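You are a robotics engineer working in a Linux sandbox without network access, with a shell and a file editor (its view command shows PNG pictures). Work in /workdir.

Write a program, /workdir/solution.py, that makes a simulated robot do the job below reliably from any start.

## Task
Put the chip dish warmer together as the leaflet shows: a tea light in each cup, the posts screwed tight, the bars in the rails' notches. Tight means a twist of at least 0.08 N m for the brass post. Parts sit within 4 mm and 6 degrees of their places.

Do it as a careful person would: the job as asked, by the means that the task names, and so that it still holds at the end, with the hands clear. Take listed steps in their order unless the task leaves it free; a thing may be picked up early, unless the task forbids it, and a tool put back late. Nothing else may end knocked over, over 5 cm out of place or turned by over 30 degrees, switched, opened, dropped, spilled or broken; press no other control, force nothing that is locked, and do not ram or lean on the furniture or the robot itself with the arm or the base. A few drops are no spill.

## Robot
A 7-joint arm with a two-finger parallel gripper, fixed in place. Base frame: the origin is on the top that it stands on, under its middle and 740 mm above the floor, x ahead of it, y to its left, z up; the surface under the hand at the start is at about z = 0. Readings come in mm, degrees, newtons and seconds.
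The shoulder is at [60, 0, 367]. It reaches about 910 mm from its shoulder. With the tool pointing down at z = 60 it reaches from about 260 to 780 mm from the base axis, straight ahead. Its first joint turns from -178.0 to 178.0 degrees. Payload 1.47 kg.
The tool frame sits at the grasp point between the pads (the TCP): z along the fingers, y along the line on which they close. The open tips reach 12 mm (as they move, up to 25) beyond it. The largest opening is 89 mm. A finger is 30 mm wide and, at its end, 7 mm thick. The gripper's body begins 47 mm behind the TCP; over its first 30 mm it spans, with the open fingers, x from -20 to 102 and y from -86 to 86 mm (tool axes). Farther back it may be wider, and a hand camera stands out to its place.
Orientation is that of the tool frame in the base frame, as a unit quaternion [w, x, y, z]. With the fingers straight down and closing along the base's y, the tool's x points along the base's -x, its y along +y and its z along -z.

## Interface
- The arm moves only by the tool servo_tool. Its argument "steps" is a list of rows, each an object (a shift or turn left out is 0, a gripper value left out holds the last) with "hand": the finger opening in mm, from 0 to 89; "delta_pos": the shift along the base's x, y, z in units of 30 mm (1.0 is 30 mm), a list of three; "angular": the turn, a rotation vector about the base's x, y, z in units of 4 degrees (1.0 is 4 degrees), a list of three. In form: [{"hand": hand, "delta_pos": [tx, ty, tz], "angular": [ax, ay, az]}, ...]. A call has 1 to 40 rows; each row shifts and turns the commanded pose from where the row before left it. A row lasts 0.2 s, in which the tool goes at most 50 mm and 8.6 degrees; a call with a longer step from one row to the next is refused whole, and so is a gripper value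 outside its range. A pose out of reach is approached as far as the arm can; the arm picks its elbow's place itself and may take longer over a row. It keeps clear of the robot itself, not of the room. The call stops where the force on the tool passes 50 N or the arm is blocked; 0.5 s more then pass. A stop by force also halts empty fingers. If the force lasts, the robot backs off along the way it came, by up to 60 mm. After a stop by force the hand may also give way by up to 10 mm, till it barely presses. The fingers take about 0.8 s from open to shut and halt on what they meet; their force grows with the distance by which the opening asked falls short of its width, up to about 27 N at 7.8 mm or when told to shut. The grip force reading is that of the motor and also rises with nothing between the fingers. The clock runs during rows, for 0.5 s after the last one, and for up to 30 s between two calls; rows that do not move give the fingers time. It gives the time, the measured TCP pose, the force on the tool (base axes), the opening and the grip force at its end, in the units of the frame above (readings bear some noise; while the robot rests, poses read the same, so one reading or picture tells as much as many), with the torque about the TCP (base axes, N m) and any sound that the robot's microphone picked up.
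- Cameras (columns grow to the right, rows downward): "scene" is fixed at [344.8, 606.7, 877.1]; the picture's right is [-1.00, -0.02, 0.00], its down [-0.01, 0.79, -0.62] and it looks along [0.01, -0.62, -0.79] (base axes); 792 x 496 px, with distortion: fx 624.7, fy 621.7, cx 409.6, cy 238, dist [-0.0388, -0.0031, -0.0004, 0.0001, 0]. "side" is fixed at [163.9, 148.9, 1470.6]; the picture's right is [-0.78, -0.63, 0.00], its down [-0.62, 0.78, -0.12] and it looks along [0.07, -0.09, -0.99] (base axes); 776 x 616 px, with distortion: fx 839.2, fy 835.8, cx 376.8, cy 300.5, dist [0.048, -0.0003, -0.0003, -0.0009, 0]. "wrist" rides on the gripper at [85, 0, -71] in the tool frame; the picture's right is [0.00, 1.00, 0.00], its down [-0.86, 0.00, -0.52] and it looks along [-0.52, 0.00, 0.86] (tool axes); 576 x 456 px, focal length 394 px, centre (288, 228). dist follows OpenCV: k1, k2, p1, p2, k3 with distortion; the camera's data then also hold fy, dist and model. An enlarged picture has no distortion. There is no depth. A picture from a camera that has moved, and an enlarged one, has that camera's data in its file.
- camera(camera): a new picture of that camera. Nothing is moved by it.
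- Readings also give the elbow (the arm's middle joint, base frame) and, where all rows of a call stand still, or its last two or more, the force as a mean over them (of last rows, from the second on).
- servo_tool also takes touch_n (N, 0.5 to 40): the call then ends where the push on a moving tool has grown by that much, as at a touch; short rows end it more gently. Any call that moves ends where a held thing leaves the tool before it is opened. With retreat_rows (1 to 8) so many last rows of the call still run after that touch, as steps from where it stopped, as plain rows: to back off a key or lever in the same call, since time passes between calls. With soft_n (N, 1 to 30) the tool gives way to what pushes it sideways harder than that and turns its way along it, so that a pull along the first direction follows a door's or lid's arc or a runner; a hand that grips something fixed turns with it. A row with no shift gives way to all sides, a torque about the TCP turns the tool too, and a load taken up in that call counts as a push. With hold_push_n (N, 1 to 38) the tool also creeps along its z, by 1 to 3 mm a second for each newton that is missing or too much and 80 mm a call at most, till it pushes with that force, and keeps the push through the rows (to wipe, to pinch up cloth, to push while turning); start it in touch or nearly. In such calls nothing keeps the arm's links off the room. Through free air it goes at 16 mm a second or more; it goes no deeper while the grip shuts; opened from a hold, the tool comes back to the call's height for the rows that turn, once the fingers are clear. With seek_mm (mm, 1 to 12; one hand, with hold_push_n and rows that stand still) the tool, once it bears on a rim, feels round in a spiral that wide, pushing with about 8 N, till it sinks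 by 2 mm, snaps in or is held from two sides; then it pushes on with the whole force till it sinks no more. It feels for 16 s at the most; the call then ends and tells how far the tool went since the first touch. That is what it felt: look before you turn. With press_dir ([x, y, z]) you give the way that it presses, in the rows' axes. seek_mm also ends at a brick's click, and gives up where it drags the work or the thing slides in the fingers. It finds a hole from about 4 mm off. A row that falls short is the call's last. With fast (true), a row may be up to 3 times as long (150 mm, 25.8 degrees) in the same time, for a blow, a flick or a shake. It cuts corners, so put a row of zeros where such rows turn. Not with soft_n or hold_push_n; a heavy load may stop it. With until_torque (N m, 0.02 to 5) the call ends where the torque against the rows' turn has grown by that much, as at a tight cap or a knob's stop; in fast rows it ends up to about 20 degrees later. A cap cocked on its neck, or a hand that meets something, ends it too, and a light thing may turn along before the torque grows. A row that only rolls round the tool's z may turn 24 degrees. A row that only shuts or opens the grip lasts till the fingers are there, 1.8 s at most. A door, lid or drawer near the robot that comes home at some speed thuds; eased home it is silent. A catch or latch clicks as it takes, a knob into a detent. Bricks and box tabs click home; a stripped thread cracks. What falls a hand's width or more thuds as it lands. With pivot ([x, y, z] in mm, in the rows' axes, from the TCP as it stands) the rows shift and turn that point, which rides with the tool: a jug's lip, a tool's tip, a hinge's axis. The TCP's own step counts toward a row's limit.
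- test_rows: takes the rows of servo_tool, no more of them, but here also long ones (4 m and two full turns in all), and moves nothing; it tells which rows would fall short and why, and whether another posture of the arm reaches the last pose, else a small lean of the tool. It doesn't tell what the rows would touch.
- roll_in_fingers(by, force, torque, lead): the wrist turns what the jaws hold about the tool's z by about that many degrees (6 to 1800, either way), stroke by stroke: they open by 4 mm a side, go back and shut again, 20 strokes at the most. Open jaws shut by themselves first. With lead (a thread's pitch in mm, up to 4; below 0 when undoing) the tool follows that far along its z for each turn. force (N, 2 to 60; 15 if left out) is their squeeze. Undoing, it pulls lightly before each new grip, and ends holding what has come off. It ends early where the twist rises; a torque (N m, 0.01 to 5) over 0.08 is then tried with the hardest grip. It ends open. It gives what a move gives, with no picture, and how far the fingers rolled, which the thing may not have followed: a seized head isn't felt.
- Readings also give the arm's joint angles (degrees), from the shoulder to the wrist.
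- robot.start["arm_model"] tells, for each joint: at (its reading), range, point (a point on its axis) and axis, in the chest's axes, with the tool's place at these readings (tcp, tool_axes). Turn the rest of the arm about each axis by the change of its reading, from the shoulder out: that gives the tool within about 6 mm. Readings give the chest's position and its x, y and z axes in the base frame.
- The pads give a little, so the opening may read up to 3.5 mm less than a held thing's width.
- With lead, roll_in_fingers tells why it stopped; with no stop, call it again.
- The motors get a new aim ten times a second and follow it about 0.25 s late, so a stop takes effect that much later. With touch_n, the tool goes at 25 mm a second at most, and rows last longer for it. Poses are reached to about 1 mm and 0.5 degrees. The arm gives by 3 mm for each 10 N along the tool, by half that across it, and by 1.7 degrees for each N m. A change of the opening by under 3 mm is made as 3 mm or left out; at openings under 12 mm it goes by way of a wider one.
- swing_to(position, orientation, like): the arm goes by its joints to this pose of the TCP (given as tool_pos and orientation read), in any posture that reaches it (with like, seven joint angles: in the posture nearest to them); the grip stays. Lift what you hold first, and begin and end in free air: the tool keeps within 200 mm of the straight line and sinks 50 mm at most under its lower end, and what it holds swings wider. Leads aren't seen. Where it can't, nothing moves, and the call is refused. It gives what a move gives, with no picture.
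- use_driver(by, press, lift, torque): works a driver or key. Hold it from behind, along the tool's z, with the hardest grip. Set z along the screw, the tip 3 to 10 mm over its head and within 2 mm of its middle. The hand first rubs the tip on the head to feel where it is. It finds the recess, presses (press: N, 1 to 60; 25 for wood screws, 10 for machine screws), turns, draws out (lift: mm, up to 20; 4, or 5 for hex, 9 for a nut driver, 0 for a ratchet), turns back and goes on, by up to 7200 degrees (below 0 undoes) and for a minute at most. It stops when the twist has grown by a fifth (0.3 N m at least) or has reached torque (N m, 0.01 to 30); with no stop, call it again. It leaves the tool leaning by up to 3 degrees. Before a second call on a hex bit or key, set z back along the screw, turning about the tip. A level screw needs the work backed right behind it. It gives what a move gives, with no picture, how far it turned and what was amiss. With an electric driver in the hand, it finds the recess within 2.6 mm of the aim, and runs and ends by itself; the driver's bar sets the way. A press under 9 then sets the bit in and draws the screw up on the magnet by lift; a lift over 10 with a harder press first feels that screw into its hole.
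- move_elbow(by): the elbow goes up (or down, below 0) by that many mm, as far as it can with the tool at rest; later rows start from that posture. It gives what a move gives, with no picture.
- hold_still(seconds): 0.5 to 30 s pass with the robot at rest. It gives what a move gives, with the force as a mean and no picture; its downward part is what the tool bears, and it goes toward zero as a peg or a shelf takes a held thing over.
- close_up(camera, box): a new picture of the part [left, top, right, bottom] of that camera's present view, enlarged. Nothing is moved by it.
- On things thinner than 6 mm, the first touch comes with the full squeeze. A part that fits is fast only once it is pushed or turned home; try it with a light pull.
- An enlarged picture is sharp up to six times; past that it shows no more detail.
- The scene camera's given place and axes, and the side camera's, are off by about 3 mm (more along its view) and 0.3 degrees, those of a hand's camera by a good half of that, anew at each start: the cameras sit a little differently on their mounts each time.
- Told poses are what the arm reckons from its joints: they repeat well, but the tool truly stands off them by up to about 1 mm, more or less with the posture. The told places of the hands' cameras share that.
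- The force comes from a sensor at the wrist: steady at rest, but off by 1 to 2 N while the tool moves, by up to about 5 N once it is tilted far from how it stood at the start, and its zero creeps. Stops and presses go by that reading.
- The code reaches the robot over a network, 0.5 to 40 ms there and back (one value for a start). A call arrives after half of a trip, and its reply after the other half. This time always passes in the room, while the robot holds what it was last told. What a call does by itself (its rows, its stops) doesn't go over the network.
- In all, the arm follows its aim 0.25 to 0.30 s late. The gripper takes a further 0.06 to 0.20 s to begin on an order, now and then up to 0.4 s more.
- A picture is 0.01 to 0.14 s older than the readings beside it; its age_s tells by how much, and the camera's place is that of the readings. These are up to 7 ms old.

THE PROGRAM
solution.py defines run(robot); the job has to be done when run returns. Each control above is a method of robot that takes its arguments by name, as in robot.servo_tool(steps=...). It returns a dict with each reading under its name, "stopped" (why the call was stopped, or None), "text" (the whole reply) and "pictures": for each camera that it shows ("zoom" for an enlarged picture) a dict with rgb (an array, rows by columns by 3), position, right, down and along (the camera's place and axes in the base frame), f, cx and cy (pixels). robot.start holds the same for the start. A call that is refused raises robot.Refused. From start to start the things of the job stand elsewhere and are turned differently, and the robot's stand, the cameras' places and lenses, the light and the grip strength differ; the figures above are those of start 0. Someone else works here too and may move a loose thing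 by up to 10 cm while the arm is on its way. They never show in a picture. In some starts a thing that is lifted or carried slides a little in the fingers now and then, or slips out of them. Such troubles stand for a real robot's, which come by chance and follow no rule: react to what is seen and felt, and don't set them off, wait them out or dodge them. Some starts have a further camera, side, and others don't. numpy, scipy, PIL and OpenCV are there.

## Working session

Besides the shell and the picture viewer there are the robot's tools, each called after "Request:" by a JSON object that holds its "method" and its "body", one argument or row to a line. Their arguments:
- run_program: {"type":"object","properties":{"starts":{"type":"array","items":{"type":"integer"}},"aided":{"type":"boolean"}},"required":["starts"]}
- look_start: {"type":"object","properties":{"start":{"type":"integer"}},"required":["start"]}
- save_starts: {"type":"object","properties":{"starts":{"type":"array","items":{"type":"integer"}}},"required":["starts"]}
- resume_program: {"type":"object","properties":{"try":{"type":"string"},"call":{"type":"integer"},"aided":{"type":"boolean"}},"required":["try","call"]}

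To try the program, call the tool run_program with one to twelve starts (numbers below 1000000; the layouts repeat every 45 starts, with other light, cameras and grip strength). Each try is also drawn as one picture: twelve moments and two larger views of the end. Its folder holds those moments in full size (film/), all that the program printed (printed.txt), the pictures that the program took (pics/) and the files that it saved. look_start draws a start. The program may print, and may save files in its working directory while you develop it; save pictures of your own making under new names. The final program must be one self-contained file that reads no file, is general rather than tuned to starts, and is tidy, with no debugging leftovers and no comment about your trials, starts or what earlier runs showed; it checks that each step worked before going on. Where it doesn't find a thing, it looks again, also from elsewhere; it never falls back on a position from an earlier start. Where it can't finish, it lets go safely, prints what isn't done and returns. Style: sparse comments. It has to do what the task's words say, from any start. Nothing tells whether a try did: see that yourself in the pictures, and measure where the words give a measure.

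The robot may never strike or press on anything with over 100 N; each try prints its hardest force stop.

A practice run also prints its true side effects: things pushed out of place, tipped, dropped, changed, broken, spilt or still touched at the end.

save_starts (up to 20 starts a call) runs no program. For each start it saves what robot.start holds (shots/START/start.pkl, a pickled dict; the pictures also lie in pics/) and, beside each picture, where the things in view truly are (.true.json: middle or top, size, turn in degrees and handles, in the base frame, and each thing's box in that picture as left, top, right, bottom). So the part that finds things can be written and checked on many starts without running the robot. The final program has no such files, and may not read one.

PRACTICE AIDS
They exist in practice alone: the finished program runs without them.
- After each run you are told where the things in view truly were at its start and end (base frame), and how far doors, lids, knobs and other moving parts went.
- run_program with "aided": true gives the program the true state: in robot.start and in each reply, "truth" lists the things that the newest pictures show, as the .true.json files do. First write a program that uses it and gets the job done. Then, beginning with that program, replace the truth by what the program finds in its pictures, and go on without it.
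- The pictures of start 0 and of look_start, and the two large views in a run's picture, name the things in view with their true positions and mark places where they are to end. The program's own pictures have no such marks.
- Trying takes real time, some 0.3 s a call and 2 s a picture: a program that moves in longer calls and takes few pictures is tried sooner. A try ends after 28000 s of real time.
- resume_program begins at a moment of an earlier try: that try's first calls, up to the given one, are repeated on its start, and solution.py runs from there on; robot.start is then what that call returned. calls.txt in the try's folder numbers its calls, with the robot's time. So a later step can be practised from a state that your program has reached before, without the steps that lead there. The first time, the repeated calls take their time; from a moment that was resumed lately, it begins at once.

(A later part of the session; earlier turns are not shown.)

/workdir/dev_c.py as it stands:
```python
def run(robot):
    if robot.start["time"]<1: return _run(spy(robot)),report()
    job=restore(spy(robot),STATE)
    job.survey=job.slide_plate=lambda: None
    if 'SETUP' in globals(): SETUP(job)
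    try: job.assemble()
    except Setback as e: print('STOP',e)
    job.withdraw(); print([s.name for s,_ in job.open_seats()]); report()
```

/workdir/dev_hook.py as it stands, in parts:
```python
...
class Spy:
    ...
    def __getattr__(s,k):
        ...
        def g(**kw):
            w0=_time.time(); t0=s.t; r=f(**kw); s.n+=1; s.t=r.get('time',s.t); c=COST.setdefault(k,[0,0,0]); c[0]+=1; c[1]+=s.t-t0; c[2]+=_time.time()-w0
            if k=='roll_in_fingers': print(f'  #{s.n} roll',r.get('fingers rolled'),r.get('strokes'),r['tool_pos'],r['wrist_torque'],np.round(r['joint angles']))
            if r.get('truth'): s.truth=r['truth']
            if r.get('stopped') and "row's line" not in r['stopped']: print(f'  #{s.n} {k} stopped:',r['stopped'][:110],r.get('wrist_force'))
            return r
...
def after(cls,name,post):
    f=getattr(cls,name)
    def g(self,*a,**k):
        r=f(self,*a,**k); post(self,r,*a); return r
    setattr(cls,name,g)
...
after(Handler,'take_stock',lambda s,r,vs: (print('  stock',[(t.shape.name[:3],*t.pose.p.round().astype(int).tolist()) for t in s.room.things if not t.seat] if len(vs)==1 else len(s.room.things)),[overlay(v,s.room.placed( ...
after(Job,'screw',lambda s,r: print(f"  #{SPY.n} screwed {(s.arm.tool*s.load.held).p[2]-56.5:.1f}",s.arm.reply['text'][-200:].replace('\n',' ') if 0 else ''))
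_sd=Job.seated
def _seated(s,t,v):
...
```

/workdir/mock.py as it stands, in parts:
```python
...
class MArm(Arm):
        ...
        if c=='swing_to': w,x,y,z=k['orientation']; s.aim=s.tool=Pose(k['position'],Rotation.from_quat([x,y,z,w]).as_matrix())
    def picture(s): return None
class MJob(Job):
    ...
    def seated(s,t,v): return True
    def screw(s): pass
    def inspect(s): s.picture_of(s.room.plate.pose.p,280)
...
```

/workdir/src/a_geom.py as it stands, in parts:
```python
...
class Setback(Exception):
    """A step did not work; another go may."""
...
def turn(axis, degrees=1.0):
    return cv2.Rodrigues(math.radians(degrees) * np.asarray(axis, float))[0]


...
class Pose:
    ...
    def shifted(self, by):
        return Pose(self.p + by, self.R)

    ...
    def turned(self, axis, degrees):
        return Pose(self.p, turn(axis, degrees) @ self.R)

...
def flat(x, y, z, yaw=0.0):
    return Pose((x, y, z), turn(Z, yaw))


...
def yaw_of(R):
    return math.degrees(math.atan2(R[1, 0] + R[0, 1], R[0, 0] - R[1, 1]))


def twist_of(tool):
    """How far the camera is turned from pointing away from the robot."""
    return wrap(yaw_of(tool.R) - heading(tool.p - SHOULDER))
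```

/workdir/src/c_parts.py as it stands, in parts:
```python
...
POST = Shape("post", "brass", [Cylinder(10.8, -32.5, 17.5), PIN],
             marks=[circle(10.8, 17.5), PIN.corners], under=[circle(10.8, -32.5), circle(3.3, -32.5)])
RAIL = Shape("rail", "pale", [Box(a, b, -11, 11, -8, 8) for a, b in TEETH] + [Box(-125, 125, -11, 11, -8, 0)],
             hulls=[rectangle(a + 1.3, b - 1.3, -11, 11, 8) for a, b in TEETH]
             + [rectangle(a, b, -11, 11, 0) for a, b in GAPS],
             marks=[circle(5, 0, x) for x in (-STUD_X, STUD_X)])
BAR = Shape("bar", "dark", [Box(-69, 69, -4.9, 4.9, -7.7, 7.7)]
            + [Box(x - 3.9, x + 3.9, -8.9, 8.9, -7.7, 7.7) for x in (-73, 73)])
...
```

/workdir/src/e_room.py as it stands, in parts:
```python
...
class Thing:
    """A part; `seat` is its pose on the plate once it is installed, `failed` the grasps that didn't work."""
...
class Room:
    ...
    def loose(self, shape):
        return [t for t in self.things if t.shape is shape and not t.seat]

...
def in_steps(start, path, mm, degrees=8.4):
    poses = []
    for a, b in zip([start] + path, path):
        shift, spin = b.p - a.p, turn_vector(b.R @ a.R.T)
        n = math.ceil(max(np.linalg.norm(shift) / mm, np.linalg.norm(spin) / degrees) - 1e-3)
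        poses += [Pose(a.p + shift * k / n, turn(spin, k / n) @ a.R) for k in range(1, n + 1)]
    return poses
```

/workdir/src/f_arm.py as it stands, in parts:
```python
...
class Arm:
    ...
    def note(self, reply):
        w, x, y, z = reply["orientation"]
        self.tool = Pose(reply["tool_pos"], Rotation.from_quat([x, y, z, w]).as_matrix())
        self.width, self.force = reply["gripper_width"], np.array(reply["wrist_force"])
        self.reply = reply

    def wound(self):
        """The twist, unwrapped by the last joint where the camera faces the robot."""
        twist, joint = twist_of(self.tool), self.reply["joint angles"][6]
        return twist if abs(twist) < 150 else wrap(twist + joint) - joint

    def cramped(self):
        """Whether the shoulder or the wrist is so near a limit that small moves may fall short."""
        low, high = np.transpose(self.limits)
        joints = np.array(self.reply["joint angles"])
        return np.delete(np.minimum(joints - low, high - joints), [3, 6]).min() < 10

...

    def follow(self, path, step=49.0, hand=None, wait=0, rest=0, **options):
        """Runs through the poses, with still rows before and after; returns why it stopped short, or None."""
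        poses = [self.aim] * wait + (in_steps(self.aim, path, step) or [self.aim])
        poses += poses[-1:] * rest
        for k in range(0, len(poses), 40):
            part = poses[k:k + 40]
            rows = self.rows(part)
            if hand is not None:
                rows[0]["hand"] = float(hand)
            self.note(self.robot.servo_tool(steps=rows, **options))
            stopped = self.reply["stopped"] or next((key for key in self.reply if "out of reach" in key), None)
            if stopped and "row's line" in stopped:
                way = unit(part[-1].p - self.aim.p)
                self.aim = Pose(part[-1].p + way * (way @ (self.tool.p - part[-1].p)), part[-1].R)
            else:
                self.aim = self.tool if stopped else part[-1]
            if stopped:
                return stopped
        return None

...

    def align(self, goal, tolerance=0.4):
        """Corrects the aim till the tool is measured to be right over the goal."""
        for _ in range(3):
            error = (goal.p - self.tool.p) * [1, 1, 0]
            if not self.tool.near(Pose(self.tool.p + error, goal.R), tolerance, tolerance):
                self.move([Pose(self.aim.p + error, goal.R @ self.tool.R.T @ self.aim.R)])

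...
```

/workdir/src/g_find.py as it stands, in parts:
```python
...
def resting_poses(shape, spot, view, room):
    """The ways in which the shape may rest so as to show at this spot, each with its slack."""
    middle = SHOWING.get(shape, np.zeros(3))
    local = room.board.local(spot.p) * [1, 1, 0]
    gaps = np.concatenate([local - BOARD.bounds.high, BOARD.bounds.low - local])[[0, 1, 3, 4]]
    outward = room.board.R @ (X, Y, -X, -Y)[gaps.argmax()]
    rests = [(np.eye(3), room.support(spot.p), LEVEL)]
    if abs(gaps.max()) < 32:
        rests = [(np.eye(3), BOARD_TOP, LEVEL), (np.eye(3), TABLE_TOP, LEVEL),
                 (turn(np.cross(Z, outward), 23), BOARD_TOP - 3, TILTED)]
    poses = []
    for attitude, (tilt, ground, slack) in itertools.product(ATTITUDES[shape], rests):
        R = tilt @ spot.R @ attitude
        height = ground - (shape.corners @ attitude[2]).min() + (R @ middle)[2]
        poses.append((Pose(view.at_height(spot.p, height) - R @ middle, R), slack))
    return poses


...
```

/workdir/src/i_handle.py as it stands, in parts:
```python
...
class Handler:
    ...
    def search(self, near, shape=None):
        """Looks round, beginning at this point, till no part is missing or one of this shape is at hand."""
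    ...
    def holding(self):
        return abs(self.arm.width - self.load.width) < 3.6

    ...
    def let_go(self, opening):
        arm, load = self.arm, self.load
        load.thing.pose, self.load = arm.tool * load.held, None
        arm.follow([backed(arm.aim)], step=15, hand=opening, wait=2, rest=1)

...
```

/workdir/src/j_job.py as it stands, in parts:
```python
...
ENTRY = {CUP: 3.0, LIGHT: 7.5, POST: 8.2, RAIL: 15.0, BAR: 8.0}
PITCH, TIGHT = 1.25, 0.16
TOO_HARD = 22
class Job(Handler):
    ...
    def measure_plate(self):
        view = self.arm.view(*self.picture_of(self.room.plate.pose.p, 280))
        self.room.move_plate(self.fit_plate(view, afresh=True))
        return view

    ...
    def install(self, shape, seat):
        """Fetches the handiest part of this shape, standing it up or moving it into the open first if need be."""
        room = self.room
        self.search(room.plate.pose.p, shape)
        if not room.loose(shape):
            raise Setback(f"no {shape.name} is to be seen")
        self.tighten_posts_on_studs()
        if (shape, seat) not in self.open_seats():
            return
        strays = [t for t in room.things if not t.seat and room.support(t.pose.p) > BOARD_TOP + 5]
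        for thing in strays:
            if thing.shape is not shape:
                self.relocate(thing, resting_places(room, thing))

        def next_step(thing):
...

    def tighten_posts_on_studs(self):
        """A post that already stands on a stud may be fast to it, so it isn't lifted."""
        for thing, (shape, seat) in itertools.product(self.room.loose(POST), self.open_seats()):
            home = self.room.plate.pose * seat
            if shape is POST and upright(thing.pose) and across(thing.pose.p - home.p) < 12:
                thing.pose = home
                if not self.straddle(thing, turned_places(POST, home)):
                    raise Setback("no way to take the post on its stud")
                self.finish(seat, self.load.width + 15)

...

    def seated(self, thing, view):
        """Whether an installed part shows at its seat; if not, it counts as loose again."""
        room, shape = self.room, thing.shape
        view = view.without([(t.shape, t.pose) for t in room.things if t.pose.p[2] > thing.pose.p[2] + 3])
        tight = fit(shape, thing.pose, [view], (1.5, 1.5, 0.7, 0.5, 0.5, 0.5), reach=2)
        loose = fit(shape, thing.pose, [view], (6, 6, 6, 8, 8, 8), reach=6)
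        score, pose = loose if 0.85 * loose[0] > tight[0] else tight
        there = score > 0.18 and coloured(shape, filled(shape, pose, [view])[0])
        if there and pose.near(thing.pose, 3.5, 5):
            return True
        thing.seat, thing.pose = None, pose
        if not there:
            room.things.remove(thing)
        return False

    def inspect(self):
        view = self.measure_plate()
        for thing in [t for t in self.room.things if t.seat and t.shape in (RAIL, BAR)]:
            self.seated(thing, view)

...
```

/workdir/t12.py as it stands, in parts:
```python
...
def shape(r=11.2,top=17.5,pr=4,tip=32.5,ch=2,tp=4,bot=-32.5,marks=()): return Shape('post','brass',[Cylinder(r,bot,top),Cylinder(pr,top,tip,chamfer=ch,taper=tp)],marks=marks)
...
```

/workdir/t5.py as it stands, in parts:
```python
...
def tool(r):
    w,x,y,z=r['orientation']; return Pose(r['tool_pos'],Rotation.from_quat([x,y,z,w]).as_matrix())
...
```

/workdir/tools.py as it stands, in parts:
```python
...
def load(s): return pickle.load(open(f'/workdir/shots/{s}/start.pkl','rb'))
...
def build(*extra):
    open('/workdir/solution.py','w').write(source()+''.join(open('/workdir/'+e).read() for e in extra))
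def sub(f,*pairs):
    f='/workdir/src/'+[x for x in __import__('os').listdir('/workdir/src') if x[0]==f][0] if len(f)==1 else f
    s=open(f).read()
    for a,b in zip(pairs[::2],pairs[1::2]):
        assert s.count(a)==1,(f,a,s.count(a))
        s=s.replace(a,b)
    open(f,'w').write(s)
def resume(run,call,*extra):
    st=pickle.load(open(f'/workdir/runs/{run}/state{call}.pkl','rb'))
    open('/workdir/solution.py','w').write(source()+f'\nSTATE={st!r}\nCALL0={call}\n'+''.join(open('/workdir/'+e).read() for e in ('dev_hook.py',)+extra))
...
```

```bash
cd /workdir
cat > dev_g.py <<'E'
def screw(self):
    arm=self.arm; robot=self.robot
    z=arm.aim.R[:,2]; base=arm.aim
    def go(rows,**k):
        arm.note(robot.servo_tool(steps=rows,**k)); r=arm.reply
        print('  t%.1f'%r['time'],arm.tool.p,'yaw %.1f'%yaw_of(arm.tool.R),np.round(r['joint angles']),'F',r['wrist_force'],'T',r['wrist_torque'],arm.width,r['grip_force'],{k:v for k,v in r.items() if 'sound' in k or 'hear' in k})
        return r['stopped']
    def roll(by,per):
        n=math.ceil(abs(by)/per); return [{'angular':list(z*by/n/4)}]*n
    for k in range(8):
        back=-110-arm.reply['joint angles'][6]
        go([{'hand':30},{'delta_pos':list(-z*(1.5 if k else 0)/30)}]+roll(back,24))
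        stopped=go([{'hand':0},{'delta_pos':list(z*1.5/30)}]+roll(216,12),until_torque=0.05)
        if stopped: break
    print(arm.reply['text'])
    for k in range(3):
        go([{}]*3)
        go(roll(6,1.5),until_torque=0.12)
    go([{'hand':30},{}])
    arm.aim=arm.tool
    self.let_go(36); self.measure_plate()
    raise KeyError
Job.screw=screw
_r2=run
def run(robot):
    try: _r2(robot)
    except KeyError: pass
E
python3 -c "
from tools import *; resume('025_start5',182,'dev_c.py','dev_g.py')"
```

```text
(no output)
```

Request:
{"method": "resume_program", "body": {
  "try": "025_start5",
  "call": 182,
  "aided": true
}}

```text
start 5: the program ran to its end; ended at 623 s after 33 calls; force stops 0; side effects: none; picture: runs/029_start5/film.png
truly, at the start (base frame, mm): candle cup middle [614.0, 24.0, 17.0], turned 83.0 degrees; tea light middle [564.0, 112.0, 20.0], turned -35.0 degrees; candle cup middle [502.0, 40.0, 17.0], turned 139.0 degrees; tea light middle [517.0, 210.0, 20.0], turned -139.0 degrees; candle cup middle [489.0, -47.0, 17.0], turned 74.0 degrees; tea light middle [403.0, 40.0, 20.0], turned -155.0 degrees; notched rail middle [136.0, -400.0, 18.0], turned 51.0 degrees; notched rail middle [122.0, -334.0, 18.0], turned -135.0 degrees; grid bar middle [99.0, -191.0, 18.0], turned -135.0 degrees; grid bar middle [59.0, -231.0, 18.0], turned -135.0 degrees; grid bar middle [20.0, -270.0, 18.0], turned -135.0 degrees; grid bar middle [-66.0, -363.0, 9.0], turned -137.0 degrees; brass post middle [457.0, 173.0, 21.0], turned 172.0 degrees; brass post middle [334.0, 180.0, 18.0], turned 95.0 degrees; brass post middle [287.0, 159.0, 11.0], turned -94.0 degrees; brass post middle [339.0, 85.0, 43.0], turned -135.0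 degrees
truly, at the end (base frame, mm): candle cup middle [265.0, -164.0, 31.0], turned 41.0 degrees; tea light middle [265.0, -164.0, 38.0], turned -90.0 degrees; candle cup middle [291.0, -111.0, 31.0], turned 51.0 degrees; tea light middle [290.0, -111.0, 38.0], turned -151.0 degrees; candle cup middle [319.0, -56.0, 31.0], turned 109.0 degrees; tea light middle [319.0, -57.0, 38.0], turned -135.0 degrees; notched rail middle [136.0, -400.0, 18.0], turned 51.0 degrees; notched rail middle [122.0, -334.0, 18.0], turned -135.0 degrees; grid bar middle [99.0, -191.0, 18.0], turned -135.0 degrees; grid bar middle [59.0, -231.0, 18.0], turned -135.0 degrees; grid bar middle [20.0, -270.0, 18.0], turned -135.0 degrees; grid bar middle [-66.0, -363.0, 9.0], turned -137.0 degrees; brass post middle [289.0, 11.0, 57.0], turned 17.0 degrees; brass post middle [294.0, -232.0, 57.0], turned -124.0 degrees; brass post middle [194.0, -183.0, 57.0], turned 175.0 degrees; brass post middle [390.0, -39.0, 57.0], turned -154.0 degrees
. -100.  169.  -94.   58. -109.] F [-0.1, -0.3, 0.2] T [0.04, -0.02, 0.02] 30.1 0.0 {}
  t589.1 [ 194.1 -181.6   75.5] yaw -103.4 [  15.  -67. -101.  168.  -96.   65.  106.] F [1.4, 1.7, 3.4] T [0.0, 0.0, 0.04] 21.1 27.8 {}
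  t592.5 [ 194.1 -182.1   76.5] yaw 112.0 [  16.  -59. -100.  169.  -94.   58. -109.] F [0.0, 0.0, 0.1] T [0.0, -0.03, 0.02] 30.7 0.0 {}
  t599.0 [ 193.9 -182.4   75.7] yaw -104.4 [  14.  -68. -101.  168.  -96.   66.  106.] F [-1.3, 0.1, 3.4] T [0.1, -0.02, 0.04] 21.8 27.4 {}
  t602.2 [ 193.9 -182.6   76.3] yaw 112.4 [  16.  -60. -100.  169.  -94.   59. -109.] F [-0.1, -0.2, 0.0] T [0.01, -0.03, 0.01] 29.4 0.1 {}
  #205 servo_tool stopped: stopped in row 19: the torque grew by the amount asked; the commanded pose is now the measured one [0.4, -0.2, 0.2]
  t608.3 [ 194.1 -182.1   75.9] yaw -82.1 [  14.  -67. -101.  168.  -96.   66.   84.] F [0.4, -0.2, 0.2] T [0.07, -0.05, -0.03] 22.1 28.0 {}
time: 608.3
tool_pos: [194.1, -182.1, 75.9]
orientation: [0.001, 0.754, -0.657, 0.0]
wrist_force: [0.4, -0.2, 0.2]
wrist_torque: [0.07, -0.05, -0.03]
gripper_width: 22.1
grip_force: 28.0
joint angles: [14.4, -67.0, -100.7, 168.5, -95.8, 65.5, 84.2]
elbow: [-192.1, -118.0, 472.8]
joints allow a turn about the tool's z of: [90.0, -260.0]
chest position: [-0.0, 0.0, 367.1]
chest axes: [[1.0, 0.0, 0.0], [0.0, 1.0, 0.0], [0.0, 0.0, 1.0]]
stopped in row 19: the torque grew by the amount asked; the commanded pose is now the measured one
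  t609.5 [ 194.1 -182.1   75.9] yaw -82.1 [  14.  -67. -101.  168.  -96.   65.   84.] F [-0.1, -0.4, -0.2] T [0.06, -0.06, -0.04] 22.1 28.0 {}
  t611.6 [ 194.1 -182.1   75.9] yaw -87.9 [  14.  -67. -101.  168.  -96.   66.   90.] F [-0.3, -0.2, 0.2] T [0.02, -0.04, 0.11] 22.1 27.4 {}
  t612.7 [ 194.1 -182.1   75.9] yaw -87.9 [  14.  -67. -101.  168.  -96.   66.   90.] F [-0.1, -0.1, 0.0] T [0.0, -0.01, 0.09] 22.1 27.6 {}
  t614.0 [ 194.2 -182.1   75.9] yaw -93.8 [  14.  -68. -101.  168.  -96.   66.   96.] F [-0.5, -0.5, -0.3] T [0.04, -0.01, 0.12] 22.1 27.8 {}
  t615.2 [ 194.2 -182.1   75.9] yaw -93.8 [  14.  -68. -101.  168.  -96.   66.   96.] F [-0.5, -0.5, -0.2] T [0.05, -0.04, 0.1] 22.1 27.7 {}
  t616.9 [ 194.2 -182.1   75.8] yaw -99.7 [  14.  -68. -101.  168.  -96.   66.  102.] F [-0.5, -0.4, -0.3] T [0.02, -0.02, 0.16] 22.1 28.3 {}
  t618.0 [ 194.2 -182.1   75.8] yaw -100.1 [  14.  -68. -101.  168.  -96.   66.  102.] F [-0.1, -0.1, -0.6] T [0.01, -0.03, 0.02] 30.1 0.1 {}
  #215 plate [ 0.2  0.3 -0.1] -0.04 s0.53 f0.98
```

```bash
cd /workdir; head -14 runs/029_start5/printed.txt | cut -c1-200
```

```text
  #186 refit post e[-0.6 -0.4 -0.5] tilt 0/0 s0.51 f0.93
  #189 picked post at [406. 188.  43.] lean 0 twist 2 w 21.1 Fz -1.7
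  #191 load post shift [ 0.1 -0.   0. ] [ 0.  -0.1 -0. ] e[ 0.4  0.6 -0.2] tilt 1/1 w 21.1 s0.50 f0.91
  #191 plate [-0.8  0.5  0. ] -0.03 s0.47 f0.98
  #195 above -0.5 F [ 0.8 -0.1 -3. ] J [  16.  -63. -100.  168.  -94.   62.   58.]
  t563.9 [ 193.9 -182.    75.9] yaw 113.3 [  16.  -57. -100.  169.  -94.   56. -110.] F [0.1, 0.0, -0.1] T [0.0, -0.01, 0.02] 29.4 0.1 {}
  t570.0 [ 194.4 -181.8   75.4] yaw -103.3 [  15.  -65. -101.  168.  -95.   64.  106.] F [1.5, 1.8, 0.6] T [0.19, -0.14, 0.0] 22.1 27.8 {}
  t573.1 [ 193.7 -183.2   76.4] yaw 112.8 [  16.  -58. -100.  169.  -94.   57. -110.] F [-0.2, -0.5, 0.3] T [0.07, -0.04, 0.02] 30.1 0.0 {}
  t579.6 [ 194.1 -181.8   75.7] yaw -103.4 [  15.  -66. -101.  168.  -95.   65.  106.] F [1.2, 2.1, 3.0] T [-0.03, 0.07, 0.03] 21.8 28.1 {}
  t582.6 [ 194.1 -182.2   76.2] yaw 112.4 [  16.  -59. -100.  169.  -94.   58. -109.] F [-0.1, -0.3, 0.2] T [0.04, -0.02, 0.02] 30.1 0.0 {}
  t589.1 [ 194.1 -181.6   75.5] yaw -103.4 [  15.  -67. -101.  168.  -96.   65.  106.] F [1.4, 1.7, 3.4] T [0.0, 0.0, 0.04] 21.1 27.8 {}
  t592.5 [ 194.1 -182.1   76.5] yaw 112.0 [  16.  -59. -100.  169.  -94.   58. -109.] F [0.0, 0.0, 0.1] T [0.0, -0.03, 0.02] 30.7 0.0 {}
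  t599.0 [ 193.9 -182.4   75.7] yaw -104.4 [  14.  -68. -101.  168.  -96.   66.  106.] F [-1.3, 0.1, 3.4] T [0.1, -0.02, 0.04] 21.8 27.4 {}
  t602.2 [ 193.9 -182.6   76.3] yaw 112.4 [  16.  -60. -100.  169.  -94.   59. -109.] F [-0.1, -0.2, 0.0] T [0.01, -0.03, 0.01] 29.4 0.1 {}
```

```bash
cd /workdir
python3 - <<'E'
from tools import *
sub('f','''self.width, self.force = reply["gripper_width"], np.array(reply["wrist_force"])
''','''self.width, self.joints = reply["gripper_width"], np.array(reply["joint angles"])
        self.force, self.torque = np.array(reply["wrist_force"]), np.array(reply["wrist_torque"])
''',
'''twist_of(self.tool), self.reply["joint angles"][6]''','''twist_of(self.tool), self.joints[6]''',
'''        joints = np.array(self.reply["joint angles"])
        return np.delete(np.minimum(joints - low, high - joints), [3, 6])''','''        return np.delete(np.minimum(self.joints - low, high - self.joints), [3, 6])''',
'''step=49.0, hand=None,''','''step=49.0, degrees=8.4, hand=None,''',
'''in_steps(self.aim, path, step)''','''in_steps(self.aim, path, step, degrees)''',
'''    def align(self,''','''    def roll(self, by, per_row, sink=0.0, **options):
        """Goes `sink` ahead and then rolls about the tool's axis."""
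        axis = self.aim.R[:, 2]
        start = self.aim.shifted(sink * axis)
        path = [start.turned(axis, angle) for angle in np.linspace(0, by, math.ceil(abs(by) / per_row) + 1)]
        return self.follow(path, degrees=per_row, **options)

    def align(self,''')
s=open('src/j_job.py').read()
a=s.index('    def screw(self):'); b=s.index('    def seated(')
s=s[:a]+'''    def screw(self):
        """Turns the post down in strokes and then in small steps, reading the twist at rest. Ends open."""
        arm, start, tight = self.arm, self.arm.joints[6], False
        loosen = functools.partial(arm.roll, per_row=23, sink=-1.5, hand=self.load.width + 8, wait=2)
        for _ in range(9):
            if loosen(-STROKE / 2 - arm.joints[6]):
                return False
            idle = arm.torque[2]
            stopped = arm.roll(STROKE, 12, sink=1.5, hand=0, wait=1, until_torque=0.08)
            for _ in range(8 if stopped and "torque" in stopped else 0):
                stopped = arm.roll(6, 2, rest=2)
                tight = arm.torque[2] - idle > TIGHT
                if tight or stopped:
                    break
            if tight or stopped or not self.holding():
                break
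        loosen(start - arm.joints[6])
        return tight

'''+s[b:]
s=s.replace("PITCH, TIGHT = 1.25, 0.16","STROKE, TIGHT = 240.0, 0.16")
open('src/j_job.py','w').write(s)
sub('g','''        poses.append((Pose(view''','''        if shape is BAR and R[:, 2] @ outward < -0.5:  # it has tipped off the board, top first
            R = R @ turn(X, 180)
        poses.append((Pose(view''')
sub('/workdir/dev_hook.py','''after(Job,'screw',lambda s,r: print(f"  #{SPY.n} screwed {(s.arm.tool*s.load.held).p[2]-56.5:.1f}",s.arm.reply['text'][-200:].replace('\\n',' ') if 0 else ''))''',
'''ROLLS=[]
after(Arm,'roll',lambda s,r,by,*a: ROLLS.append(f"{by:.0f}:{s.torque[2]:.2f}"+(f"!J{s.joints[6]:.0f}" if r else '')))
after(Job,'screw',lambda s,r: (print(f"  #{SPY.n} screwed",r,' '.join(ROLLS),np.round(s.arm.joints)),ROLLS.clear()))''',
"            if r.get('truth'): s.truth","            if 'sound' in str(r.get('text')) or 'hear' in str(r.get('text')): print(f'  #{s.n} SOUND',[l for l in r['text'].split(chr(10)) if 'sound' in l or 'hear' in l])\n            if r.get('truth'): s.truth",
'''"row's line" not in r['stopped']:''','''"row's line" not in r['stopped'] and 'torque grew' not in r['stopped']:''')
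E
cat > dev_g.py <<'E'
_s=Job.screw
def screw(self):
    global TIGHT
    for TIGHT in (0.16,0.16,0.3,0.45):
        _s(self); print(self.arm.reply['time'])
    self.let_go(36); self.measure_plate()
    raise KeyError
Job.screw=screw
_r2=run
def run(robot):
    try: _r2(robot)
    except KeyError: pass
E
python3 -c "
from tools import *; resume('025_start5',182,'dev_c.py','dev_g.py')"
```

```text
(no output)
```

Request:
{"method": "resume_program", "body": {
  "try": "025_start5",
  "call": 182,
  "aided": true
}}

```text
start 5: the program ran to its end; ended at 787 s after 136 calls; force stops 0; side effects: none; picture: runs/030_start5/film.png
truly, at the start (base frame, mm): candle cup middle [614.0, 24.0, 17.0], turned 83.0 degrees; tea light middle [564.0, 112.0, 20.0], turned -35.0 degrees; candle cup middle [502.0, 40.0, 17.0], turned 139.0 degrees; tea light middle [517.0, 210.0, 20.0], turned -139.0 degrees; candle cup middle [489.0, -47.0, 17.0], turned 74.0 degrees; tea light middle [403.0, 40.0, 20.0], turned -155.0 degrees; notched rail middle [136.0, -400.0, 18.0], turned 51.0 degrees; notched rail middle [122.0, -334.0, 18.0], turned -135.0 degrees; grid bar middle [99.0, -191.0, 18.0], turned -135.0 degrees; grid bar middle [59.0, -231.0, 18.0], turned -135.0 degrees; grid bar middle [20.0, -270.0, 18.0], turned -135.0 degrees; grid bar middle [-66.0, -363.0, 9.0], turned -137.0 degrees; brass post middle [457.0, 173.0, 21.0], turned 172.0 degrees; brass post middle [334.0, 180.0, 18.0], turned 95.0 degrees; brass post middle [287.0, 159.0, 11.0], turned -94.0 degrees; brass post middle [339.0, 85.0, 43.0], turned -135.0 degrees
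truly, at the end (base frame, mm): candle cup middle [265.0, -164.0, 31.0], turned 41.0 degrees; tea light middle [265.0, -164.0, 38.0], turned -90.0 degrees; candle cup middle [292.0, -111.0, 31.0], turned 51.0 degrees; tea light middle [290.0, -111.0, 38.0], turned -151.0 degrees; candle cup middle [319.0, -57.0, 31.0], turned 109.0 degrees; tea light middle [319.0, -57.0, 38.0], turned -135.0 degrees; notched rail middle [137.0, -400.0, 18.0], turned 51.0 degrees; notched rail middle [122.0, -334.0, 18.0], turned -135.0 degrees; grid bar middle [99.0, -191.0, 18.0], turned -135.0 degrees; grid bar middle [59.0, -231.0, 18.0], turned -135.0 degrees; grid bar middle [20.0, -270.0, 18.0], turned -135.0 degrees; grid bar middle [-66.0, -363.0, 9.0], turned -137.0 degrees; brass post middle [290.0, 11.0, 57.0], turned 17.0 degrees; brass post middle [294.0, -232.0, 57.0], turned -124.0 degrees; brass post middle [194.0, -183.0, 57.0], turned 169.0 degrees; brass post middle [390.0, -39.0, 57.0], turned -155.0 degrees
  #186 refit post e[-0.6 -0.4 -0.4] tilt 0/0 s0.51 f0.94
  #191 picked post at [406. 188.  43.] lean -0 twist 1 w 21.1 Fz -1.7
  #193 load post shift [-0.1 -0.  -0. ] [ 0.  -0.1 -0. ] e[-0.4  0.6  0.2] tilt 1/0 w 21.1 s0.50 f0.94
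  #193 plate [-1.1  0.6  0. ] 0.03 s0.47 f0.99
  #198 above -0.6 F [ 0.8  0.1 -2.9] J [  16.  -63. -100.  168.  -93.   62.   59.]
  #212 screwed True -179:0.02 240:0.03 -239:0.02 240:0.04 -240:0.01 240:0.01 -240:0.01 240:0.00 -240:0.02 240:-0.07!J-15 6:0.13 6:0.15 6:0.43 57:0.02 [ 14. -66. -99. 168. -94.  65.  60.]
613.4
  #216 screwed True -180:0.02 240:-0.10!J-120 6:0.30 175:0.02 [ 14. -65. -98. 168. -92.  64.  60.]
622.4
  #224 screwed True -180:0.01 240:-0.08!J-119 6:0.15 6:0.23 6:0.21 6:0.11 6:0.33 150:0.02 [ 14. -65. -97. 168. -91.  64.  61.]
637.2
  #315 screwed False -181:0.02 240:-0.09!J-120 6:0.31 6:0.26 6:0.18 6:0.07 6:0.32 6:0.33 6:0.28 6:0.21 -48:0.02 240:-0.04!J-120 6:0.32 6:0.25 6:0.21 6:0.07 6:0.33 6:0.32 6:0.26 6:0.20 -48:0.02 240:-0.04!J-120 6:0.29 6:0.27 6:0.18 6:0.06 6:0.29 6:0.32 6:0.27 6:0.16 -48:0.02 240:-0.07!J-120 6:0.33 6:0.29 6:0.21 6:0.08 6:0.34 6:0.34 6:0.29 6:0.21 -48:0.02 240:-0.08!J-119 6:0.14 6:0.31 6:0.26 6:0.17 6:0.41 6:0.37 6:0.28 6:0.22 -48:0.02 240:-0.06!J-119 6:0.41 6:0.31 6:0.24 6:0.17 6:0.43 6:0.35 6:0.32 6:0.25 -48:0.02 240:-0.06!J-119 6:0.33 6:0.22 6:0.17 6:0.11 6:0.36 6:0.32 6:0.24 6:0.20 -48:0.02 240:-0.07!J-119 6:0.31 6:0.23 6:0.17 6:0.13 6:0.36 6:0.32 6:0.22 6:0.18 -49:0.02 240:0.04!J-120 6:0.07 6:0.06 6:0.07 6:0.07 6:0.07 6:0.09 6:0.08 6:0.07 134:0.02 [ 12. -59. -92. 170. -86.  59.  62.]
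783.6
  #318 plate [ 0.5  0.  -0.1] -0.18 s0.46 f0.98
```

```bash
cd /workdir
python3 - <<'E'
from tools import *
sub('f','''    def roll(self, by, per_row, sink=0.0, **options):
        """Goes `sink` ahead and then rolls about the tool's axis."""
        axis = self.aim.R[:, 2]
        start = self.aim.shifted(sink * axis)
        path = [start.turned(axis, angle) for angle in np.linspace(0, by, math.ceil(abs(by) / per_row) + 1)]
        return self.follow(path, degrees=per_row, **options)
''','''    def roll(self, by, at, per_row, **options):
        """Goes to a point close by and rolls there about the tool's axis."""
        start, angles = Pose(at, self.aim.R), np.linspace(0, by, math.ceil(abs(by) / per_row) + 1)
        return self.follow([start * flat(0, 0, 0, angle) for angle in angles], degrees=per_row, **options)
''')
sub('j','''        loosen = functools.partial(arm.roll, per_row=23, sink=-1.5, hand=self.load.width + 8, wait=2)
''','''        pressing = arm.tool.p - 0.5 * Z
        go_back = functools.partial(arm.roll, at=pressing + 1.5 * Z, per_row=23, hand=self.load.width + 8, wait=2)
''','if loosen(','if go_back(','        loosen(start','        go_back(start',
'arm.roll(STROKE, 12, sink=1.5, hand=0','arm.roll(STROKE, pressing, 12, hand=0',
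'arm.roll(6, 2, rest=2)','arm.roll(6, arm.aim.p, 2, rest=2)',
'''t.seat and t.shape in (RAIL, BAR)]''','''t.seat and t.shape is BAR]''',
'''        if not room.loose(shape):
            raise Setback(f"no {shape.name} is to be seen")
''','''        if not room.loose(shape):
            return self.check_seat(shape, seat)
''',
'''    def tighten_posts_on_studs(self):''','''    def check_seat(self, shape, seat):
        """Looks whether a part that is nowhere else to be seen is at its seat after all."""
        view = self.measure_plate()
        thing = Thing(shape, self.room.plate.pose * seat)
        self.room.things.append(thing)
        if self.seated(thing, view) and shape is not POST:
            thing.seat = seat
        else:
            raise Setback(f"no {shape.name} is to be seen")

    def tighten_posts_on_studs(self):''')
build('dev_hook.py')
E
python3 mock.py 5 8 2>&1 | cut -c1-200
```

```text
Trying again: the post won't tighten.
5 FAIL 'recover' 16 3s rows 88s picks 8 unwinds 0  SLIDE cup(l0,t-5)>l0,t-6,o15 cup(l0,t6)>l0,t46,o15 cup(l0,t13)>l0,t39,o15 tea(l0,t2)>l0,t3,o15 tea(l0,t-7)>l0,t-40,o15 tea(l0,t5)>l0,t36,o15 pos(l0,t
Trying again: the post won't tighten.
8 FAIL 'recover' 16 2s rows 94s picks 9 unwinds 0  SLIDE cup(l0,t-6)>l0,t-4,o15 cup(l0,t4)>l0,t20,o15 cup(l10,t-2)>l10,t11,o15 tea(l0,t2)>l0,t-0,o15 tea(l0,t9)>l0,t14,o15 tea(l0,t-7)>l0,t5,o15 pos(l55
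```

```bash
cd /workdir; sed -i 's/def screw(s): pass/def screw(s): return True/; s/    def picture(s): return None/    def picture(s): return None\n    def cramped(s): return False\n    def drop_elbow(s): pass/' mock.py; python3 mock.py 5 8 2>&1 | cut -c1-100; python3 -c "
from tools import *; build('dev_hook.py')"
cat > res.py <<'E'
import sys,glob,re
for pat in sys.argv[1:]:
  for d in sorted(glob.glob(f'runs/{pat}*')):
    print('==',d)
    for l in open(d+'/printed.txt'):
        l=l.rstrip()
        m=re.search(r'e\[\s*(\S+)\s+(\S+)\s+(\S+?)\s*\]',l)
        big=m and max(abs(float(x)) for x in m.groups())>2.2
        a=re.search(r'above (\S+)',l)
        sh=re.search(r'shift \[\s*(\S+)\s+(\S+)\s+(\S+?)\s*\]',l)
        pl=re.search(r'plate \[\s*(\S+)\s+(\S+)',l)
        sc=re.search(r' s(0\.\d+)|True (0\.\d+)',l)
        if (big or any(k in l for k in ('Trying','Stopping','stopped','UNWIND','False','NO WAY','SOUND','ssembled','nstalled','cpu','Error','line ','stock','screwed','survey','slide')) or a and abs(float(a[1]))>2 
            or sh and max(abs(float(x)) for x in sh.groups())>2.5 or pl and max(abs(float(x)) for x in pl.groups())>2.5 or sc and float(sc[1] or sc[2])<0.24): print(l[:230])
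E
```

```text
5 ok 16 10s rows 234s picks 20 unwinds 0  SLIDE cup(l0,t-5)>l0,t-6,o15 cup(l0,t6)>l0,t46,o15 cup(l0,
8 ok 16 12s rows 270s picks 22 unwinds 0  SLIDE cup(l0,t-6)>l0,t-4,o15 cup(l0,t4)>l0,t20,o15 cup(l10
```

Request:
{"method": "run_program", "body": {
  "starts": [46,53],
  "aided": true
}}

```text
start 46: the program ran to its end; ended at 141 s after 102 calls; force stops 1, the hardest at 50 N; side effects: none; picture: runs/031_start46/film.png
truly, at the start (base frame, mm): candle cup middle [603.0, 59.0, 17.0], turned 80.0 degrees; tea light middle [516.0, 156.0, 18.0], turned -169.0 degrees; candle cup middle [509.0, -37.0, 17.0], turned 135.0 degrees; tea light middle [554.0, -3.0, 20.0], turned 46.0 degrees; candle cup middle [414.0, -112.0, 17.0], turned 71.0 degrees; tea light middle [481.0, 81.0, 20.0], turned 119.0 degrees; notched rail middle [132.0, -415.0, 18.0], turned -135.0 degrees; notched rail middle [87.0, -370.0, 18.0], turned -135.0 degrees; grid bar middle [64.0, -226.0, 18.0], turned -135.0 degrees; grid bar middle [24.0, -266.0, 18.0], turned -135.0 degrees; grid bar middle [-15.0, -305.0, 18.0], turned -135.0 degrees; grid bar middle [-55.0, -345.0, 18.0], turned -135.0 degrees; brass post middle [389.0, 279.0, 11.0], turned 156.0 degrees; brass post middle [316.0, 89.0, 21.0], turned 75.0 degrees; brass post middle [309.0, 195.0, 11.0], turned -23.0 degrees; brass post middle [271.0, 154.0, 11.0], turned -98.0 degrees
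truly, at the end (base frame, mm): candle cup middle [603.0, 59.0, 17.0], turned 80.0 degrees; tea light middle [516.0, 156.0, 18.0], turned -169.0 degrees; candle cup middle [509.0, -37.0, 17.0], turned 135.0 degrees; tea light middle [554.0, -3.0, 20.0], turned 46.0 degrees; candle cup middle [414.0, -112.0, 17.0], turned 71.0 degrees; tea light middle [481.0, 81.0, 20.0], turned 119.0 degrees; notched rail middle [132.0, -415.0, 18.0], turned -135.0 degrees; notched rail middle [87.0, -370.0, 18.0], turned -135.0 degrees; grid bar middle [64.0, -226.0, 18.0], turned -135.0 degrees; grid bar middle [24.0, -266.0, 18.0], turned -135.0 degrees; grid bar middle [-15.0, -305.0, 18.0], turned -135.0 degrees; grid bar middle [-55.0, -345.0, 18.0], turned -135.0 degrees; brass post middle [389.0, 279.0, 11.0], turned 156.0 degrees; brass post middle [316.0, 89.0, 21.0], turned 75.0 degrees; brass post middle [309.0, 195.0, 11.0], turned -23.0 degrees; brass post middle [271.0, 154.0, 11.0], turned -98.0 degrees
1), ('pos', 308, 196, 11), ('pos', 393, 293, 11), ('tea', 553, -3, 20), ('tea', 481, 82, 19), ('tea', 519, 160, 16), ('cup', 415, -110, 17)]
-- #54 t=89 recover
  #56 plate [ 0.8 -0.4 -0. ] 0.06 s0.35 f0.99
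Trying again: the fingers missed the rings.
  #66 plate [-0.7 -0.8  0.1] -0.45 s0.33 f0.99
  stock [('rai', 134, -414, 18), ('rai', 89, -369, 18), ('bar', -54, -345, 18), ('bar', 65, -226, 18), ('bar', 25, -266, 18), ('bar', -14, -305, 18), ('cup', 602, 60, 17), ('cup', 509, -36, 17), ('pos', 316, 89, 21), ('pos', 270, 154, 11), ('pos', 308, 196, 11), ('pos', 393, 293, 11), ('tea', 553, -3, 20), ('tea', 481, 82, 19), ('tea', 519, 160, 16), ('cup', 415, -110, 17)]
-- #66 t=102 recover
  #68 plate [ 0.5  0.9 -0.1] 0.35 s0.36 f0.99
Trying again: the fingers missed the rings.
  #77 plate [-1.  -0.1 -0. ] -0.05 s0.34 f0.99
  stock [('rai', 134, -414, 18), ('rai', 89, -369, 18), ('bar', -54, -345, 18), ('bar', 65, -226, 18), ('bar', 25, -266, 18), ('bar', -14, -305, 18), ('cup', 602, 60, 17), ('cup', 509, -36, 17), ('pos', 316, 89, 21), ('pos', 270, 154, 11), ('pos', 308, 196, 11), ('pos', 393, 293, 11), ('tea', 553, -3, 20), ('tea', 481, 82, 19), ('tea', 519, 160, 16), ('cup', 415, -110, 17)]
-- #77 t=114 recover
  #79 plate [ 1.   0.3 -0.1] 0.04 s0.35 f0.99
Trying again: the fingers missed the rings.
  #89 plate [-0.7 -0.1 -0.1] 0.07 s0.35 f0.99
  stock [('rai', 134, -414, 18), ('rai', 89, -369, 18), ('bar', -54, -345, 18), ('bar', 65, -226, 18), ('bar', 25, -266, 18), ('bar', -14, -305, 18), ('cup', 602, 60, 17), ('cup', 509, -36, 17), ('pos', 316, 89, 21), ('pos', 270, 154, 11), ('pos', 308, 196, 11), ('pos', 393, 293, 11), ('tea', 553, -3, 20), ('tea', 481, 82, 19), ('tea', 519, 160, 16), ('cup', 415, -110, 17)]
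-- #89 t=127 recover
  #91 plate [ 0.8 -0.1 -0.1] -0.14 s0.36 f0.99
Trying again: the fingers missed the rings.
  #101 plate [-1.1  0.2 -0. ] 0.02 s0.34 f0.99
  stock [('rai', 134, -414, 18), ('rai', 89, -369, 18), ('bar', -54, -345, 18), ('bar', 65, -226, 18), ('bar', 25, -266, 18), ('bar', -14, -305, 18), ('cup', 602, 60, 17), ('cup', 509, -36, 17), ('pos', 316, 89, 21), ('pos', 270, 154, 11), ('pos', 308, 196, 11), ('pos', 393, 293, 11), ('tea', 553, -3, 20), ('tea', 481, 82, 19), ('tea', 519, 160, 16), ('cup', 415, -110, 17)]
-- #101 t=140 recover
Stopping: too many setbacks.
Not installed: 3 x cup, 3 x tea light, 4 x post, 2 x rail, 4 x bar
{'camera': [29.0, 0.0, 29.0], 'servo_tool': [72.0, 137.0, 129.0], 'swing_to': [1.0, 4.0, 3.0]} cpu 34

start 53: the program ran to its end; ended at 768 s after 392 calls; force stops 0; side effects: none; picture: runs/031_start53/film.png
truly, at the start (base frame, mm): candle cup middle [367.0, 587.0, 17.0], turned -36.0 degrees; tea light middle [207.0, 470.0, 20.0], turned -142.0 degrees; candle cup middle [388.0, 490.0, 17.0], turned 38.0 degrees; tea light middle [270.0, 490.0, 20.0], turned -90.0 degrees; candle cup middle [395.0, 408.0, 17.0], turned 162.0 degrees; tea light middle [231.0, 391.0, 20.0], turned -46.0 degrees; notched rail middle [399.0, -122.0, 18.0], turned 86.0 degrees; notched rail middle [323.0, -50.0, 18.0], turned -90.0 degrees; grid bar middle [205.0, 35.0, 18.0], turned -90.0 degrees; grid bar middle [202.0, -200.0, 9.0], turned 95.0 degrees; grid bar middle [205.0, -77.0, 18.0], turned -90.0 degrees; grid bar middle [205.0, -133.0, 18.0], turned -90.0 degrees; brass post middle [38.0, 550.0, 11.0], turned -157.0 degrees; brass post middle [78.0, 441.0, 11.0], turned 126.0 degrees; brass post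 middle [100.0, 479.0, 15.0], turned -141.0 degrees; brass post middle [141.0, 434.0, 21.0], turned 125.0 degrees
truly, at the end (base frame, mm): candle cup middle [265.0, 294.0, 31.0], turned -38.0 degrees; tea light middle [278.0, 234.0, 38.0], turned -158.0 degrees; candle cup middle [293.0, 177.0, 31.0], turned 20.0 degrees; tea light middle [292.0, 177.0, 38.0], turned -121.0 degrees; candle cup middle [279.0, 235.0, 31.0], turned -145.0 degrees; tea light middle [264.0, 293.0, 38.0], turned -46.0 degrees; notched rail middle [334.0, 249.0, 82.0], turned -76.0 degrees; notched rail middle [226.0, 221.0, 82.0], turned 104.0 degrees; grid bar middle [298.0, 162.0, 90.0], turned -76.0 degrees; grid bar middle [260.0, 308.0, 90.0], turned 104.0 degrees; grid bar middle [285.0, 211.0, 90.0], turned -76.0 degrees; grid bar middle [276.0, 259.0, 90.0], turned -76.0 degrees; brass post middle [251.0, 117.0, 57.0], turned 133.0 degrees; brass post middle [306.0, 354.0, 57.0], turned 176.0 degrees; brass post middle [360.0, 145.0, 57.0], turned -34.0 degrees; brass post middle [198.0, 327.0, 57.0], turned 28.0 degrees
it bar e[-0.   0.1 -0.3] tilt 0/0 s0.55 f0.98
  #340 picked bar at [205. -77.  18.] lean -20 twist 27 w 10.0 Fz -2.2
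  #342 load bar shift [0.2 0.1 0.1] [ 0.  -0.1  0. ] e[-0.1 -0.5  0. ] tilt 1/1 w 10.0 s0.36 f0.99
  #342 plate [0.2 1.3 0. ] -0.07 s0.68 f0.95
  #347 above 1.6 F [-0.1 -0.5 -0.8] J [ 145.  -31. -110.  143.  -28.   50.   46.]
  #349 seated bar True 0.31 [ 1.1 -1.2  1. ] [-0.   0.2 -0.2] e[ 0.4 -0.8 -1. ] tilt 1/0
-- #349 t=689 insert
  #351 refit bar e[ 0.  -0.1 -0.2] tilt 0/0 s0.52 f0.98
  #353 picked bar at [ 205. -133.   18.] lean -10 twist 42 w 10.0 Fz -2.1
  #355 load bar shift [ 0.1 -0.1  0.1] [-0.  -0.1 -0. ] e[-0.5 -0.  -0.2] tilt 1/1 w 10.0 s0.51 f0.98
  #355 plate [ 0.  -0.2  0. ] -0.03 s0.64 f0.98
  #360 above 6.7 F [-0.1 -0.8 -2.4] J [ 99.  12. -50. 147.  26.  37.  14.]
  #361 servo_tool stopped: stopped in row 3: it sank and bears again, or is held from two sides; the commanded pose is now the measured o [-0.6, 0.8, -2.2]
  #363 seated bar True 0.32 [-1.7  1.3  0.2] [0.2 0.1 0.2] e[-2.7  0.7 -1. ] tilt 1/0
-- #363 t=717 insert
  #365 refit bar e[ 0.  -0.2 -0.3] tilt 0/0 s0.55 f0.97
  #367 picked bar at [205.  35.  18.] lean -20 twist -15 w 10.0 Fz -2.0
  #369 load bar shift [0.4 0.1 0. ] [ 0. -0.  0.] e[-0.1  0.3 -0.6] tilt 1/1 w 10.0 s0.39 f0.99
  #369 plate [ 0.5 -0.4 -0. ] -0.03 s0.67 f0.97
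  #374 above 1.5 F [ 0.1 -0.7 -2. ] J [ 89.  11. -56. 149.  22.  46.   0.]
  #376 seated bar True 0.32 [0.1 0.9 0.6] [-0.2  0.6 -0.4] e[ 0.1  1.4 -1. ] tilt 1/0
-- #376 t=739 insert
  #378 refit bar e[ 0.3 -0.2  0. ] tilt 90/90 s0.62 f0.97
  #380 picked bar at [ 202. -200.    9.] lean -20 twist 63 w 16.1 Fz -2.1
  #382 load bar shift [0.1 0.1 0.4] [ 0.2 -0.6  0.5] e[ 0.1 -0.1  0. ] tilt 20/20 w 16.1 s0.30 f1.00
  #382 plate [0.  0.6 0. ] 0.01 s0.70 f0.97
  #387 above -0.3 F [ 0.  -0.8 -1.9] J [108.  82. -57.  77.  25. 115.  40.]
  #389 seated bar True 0.39 [0.  0.4 1.2] [ 0.1  0.4 -0. ] e[ 0.6  0.6 -1.1] tilt 1/0
-- #389 t=762 insert
  #391 plate [-0.3 -0.7  0. ] 0.21 s0.43 f0.99
  #391 seated bar True 0.34 [ 1.8  1.8 -1.6] [0.6 2.6 0.1] e[-2.5  1.  -1. ] tilt 1/0
  #391 seated bar True 0.48 [0.6 1.3 0.4] [ 1.9  0.1 -0.7] e[ 0.5  1.2 -1. ] tilt 1/0
  #391 seated bar True 0.41 [ 1.8 -0.   0.5] [-0.2  0.2  0. ] e[ 1.1  0.5 -1.1] tilt 1/0
  #391 seated bar True 0.39 [1.6 1.  0.2] [ 1.2  0.2 -0.5] e[ 1.   0.6 -1. ] tilt 1/0
All assembled.
{'camera': [79.0, 0.0, 83.0], 'servo_tool': [311.0, 764.0, 1269.0], 'move_elbow': [2.0, 3.0, 3.0]} cpu 50
```

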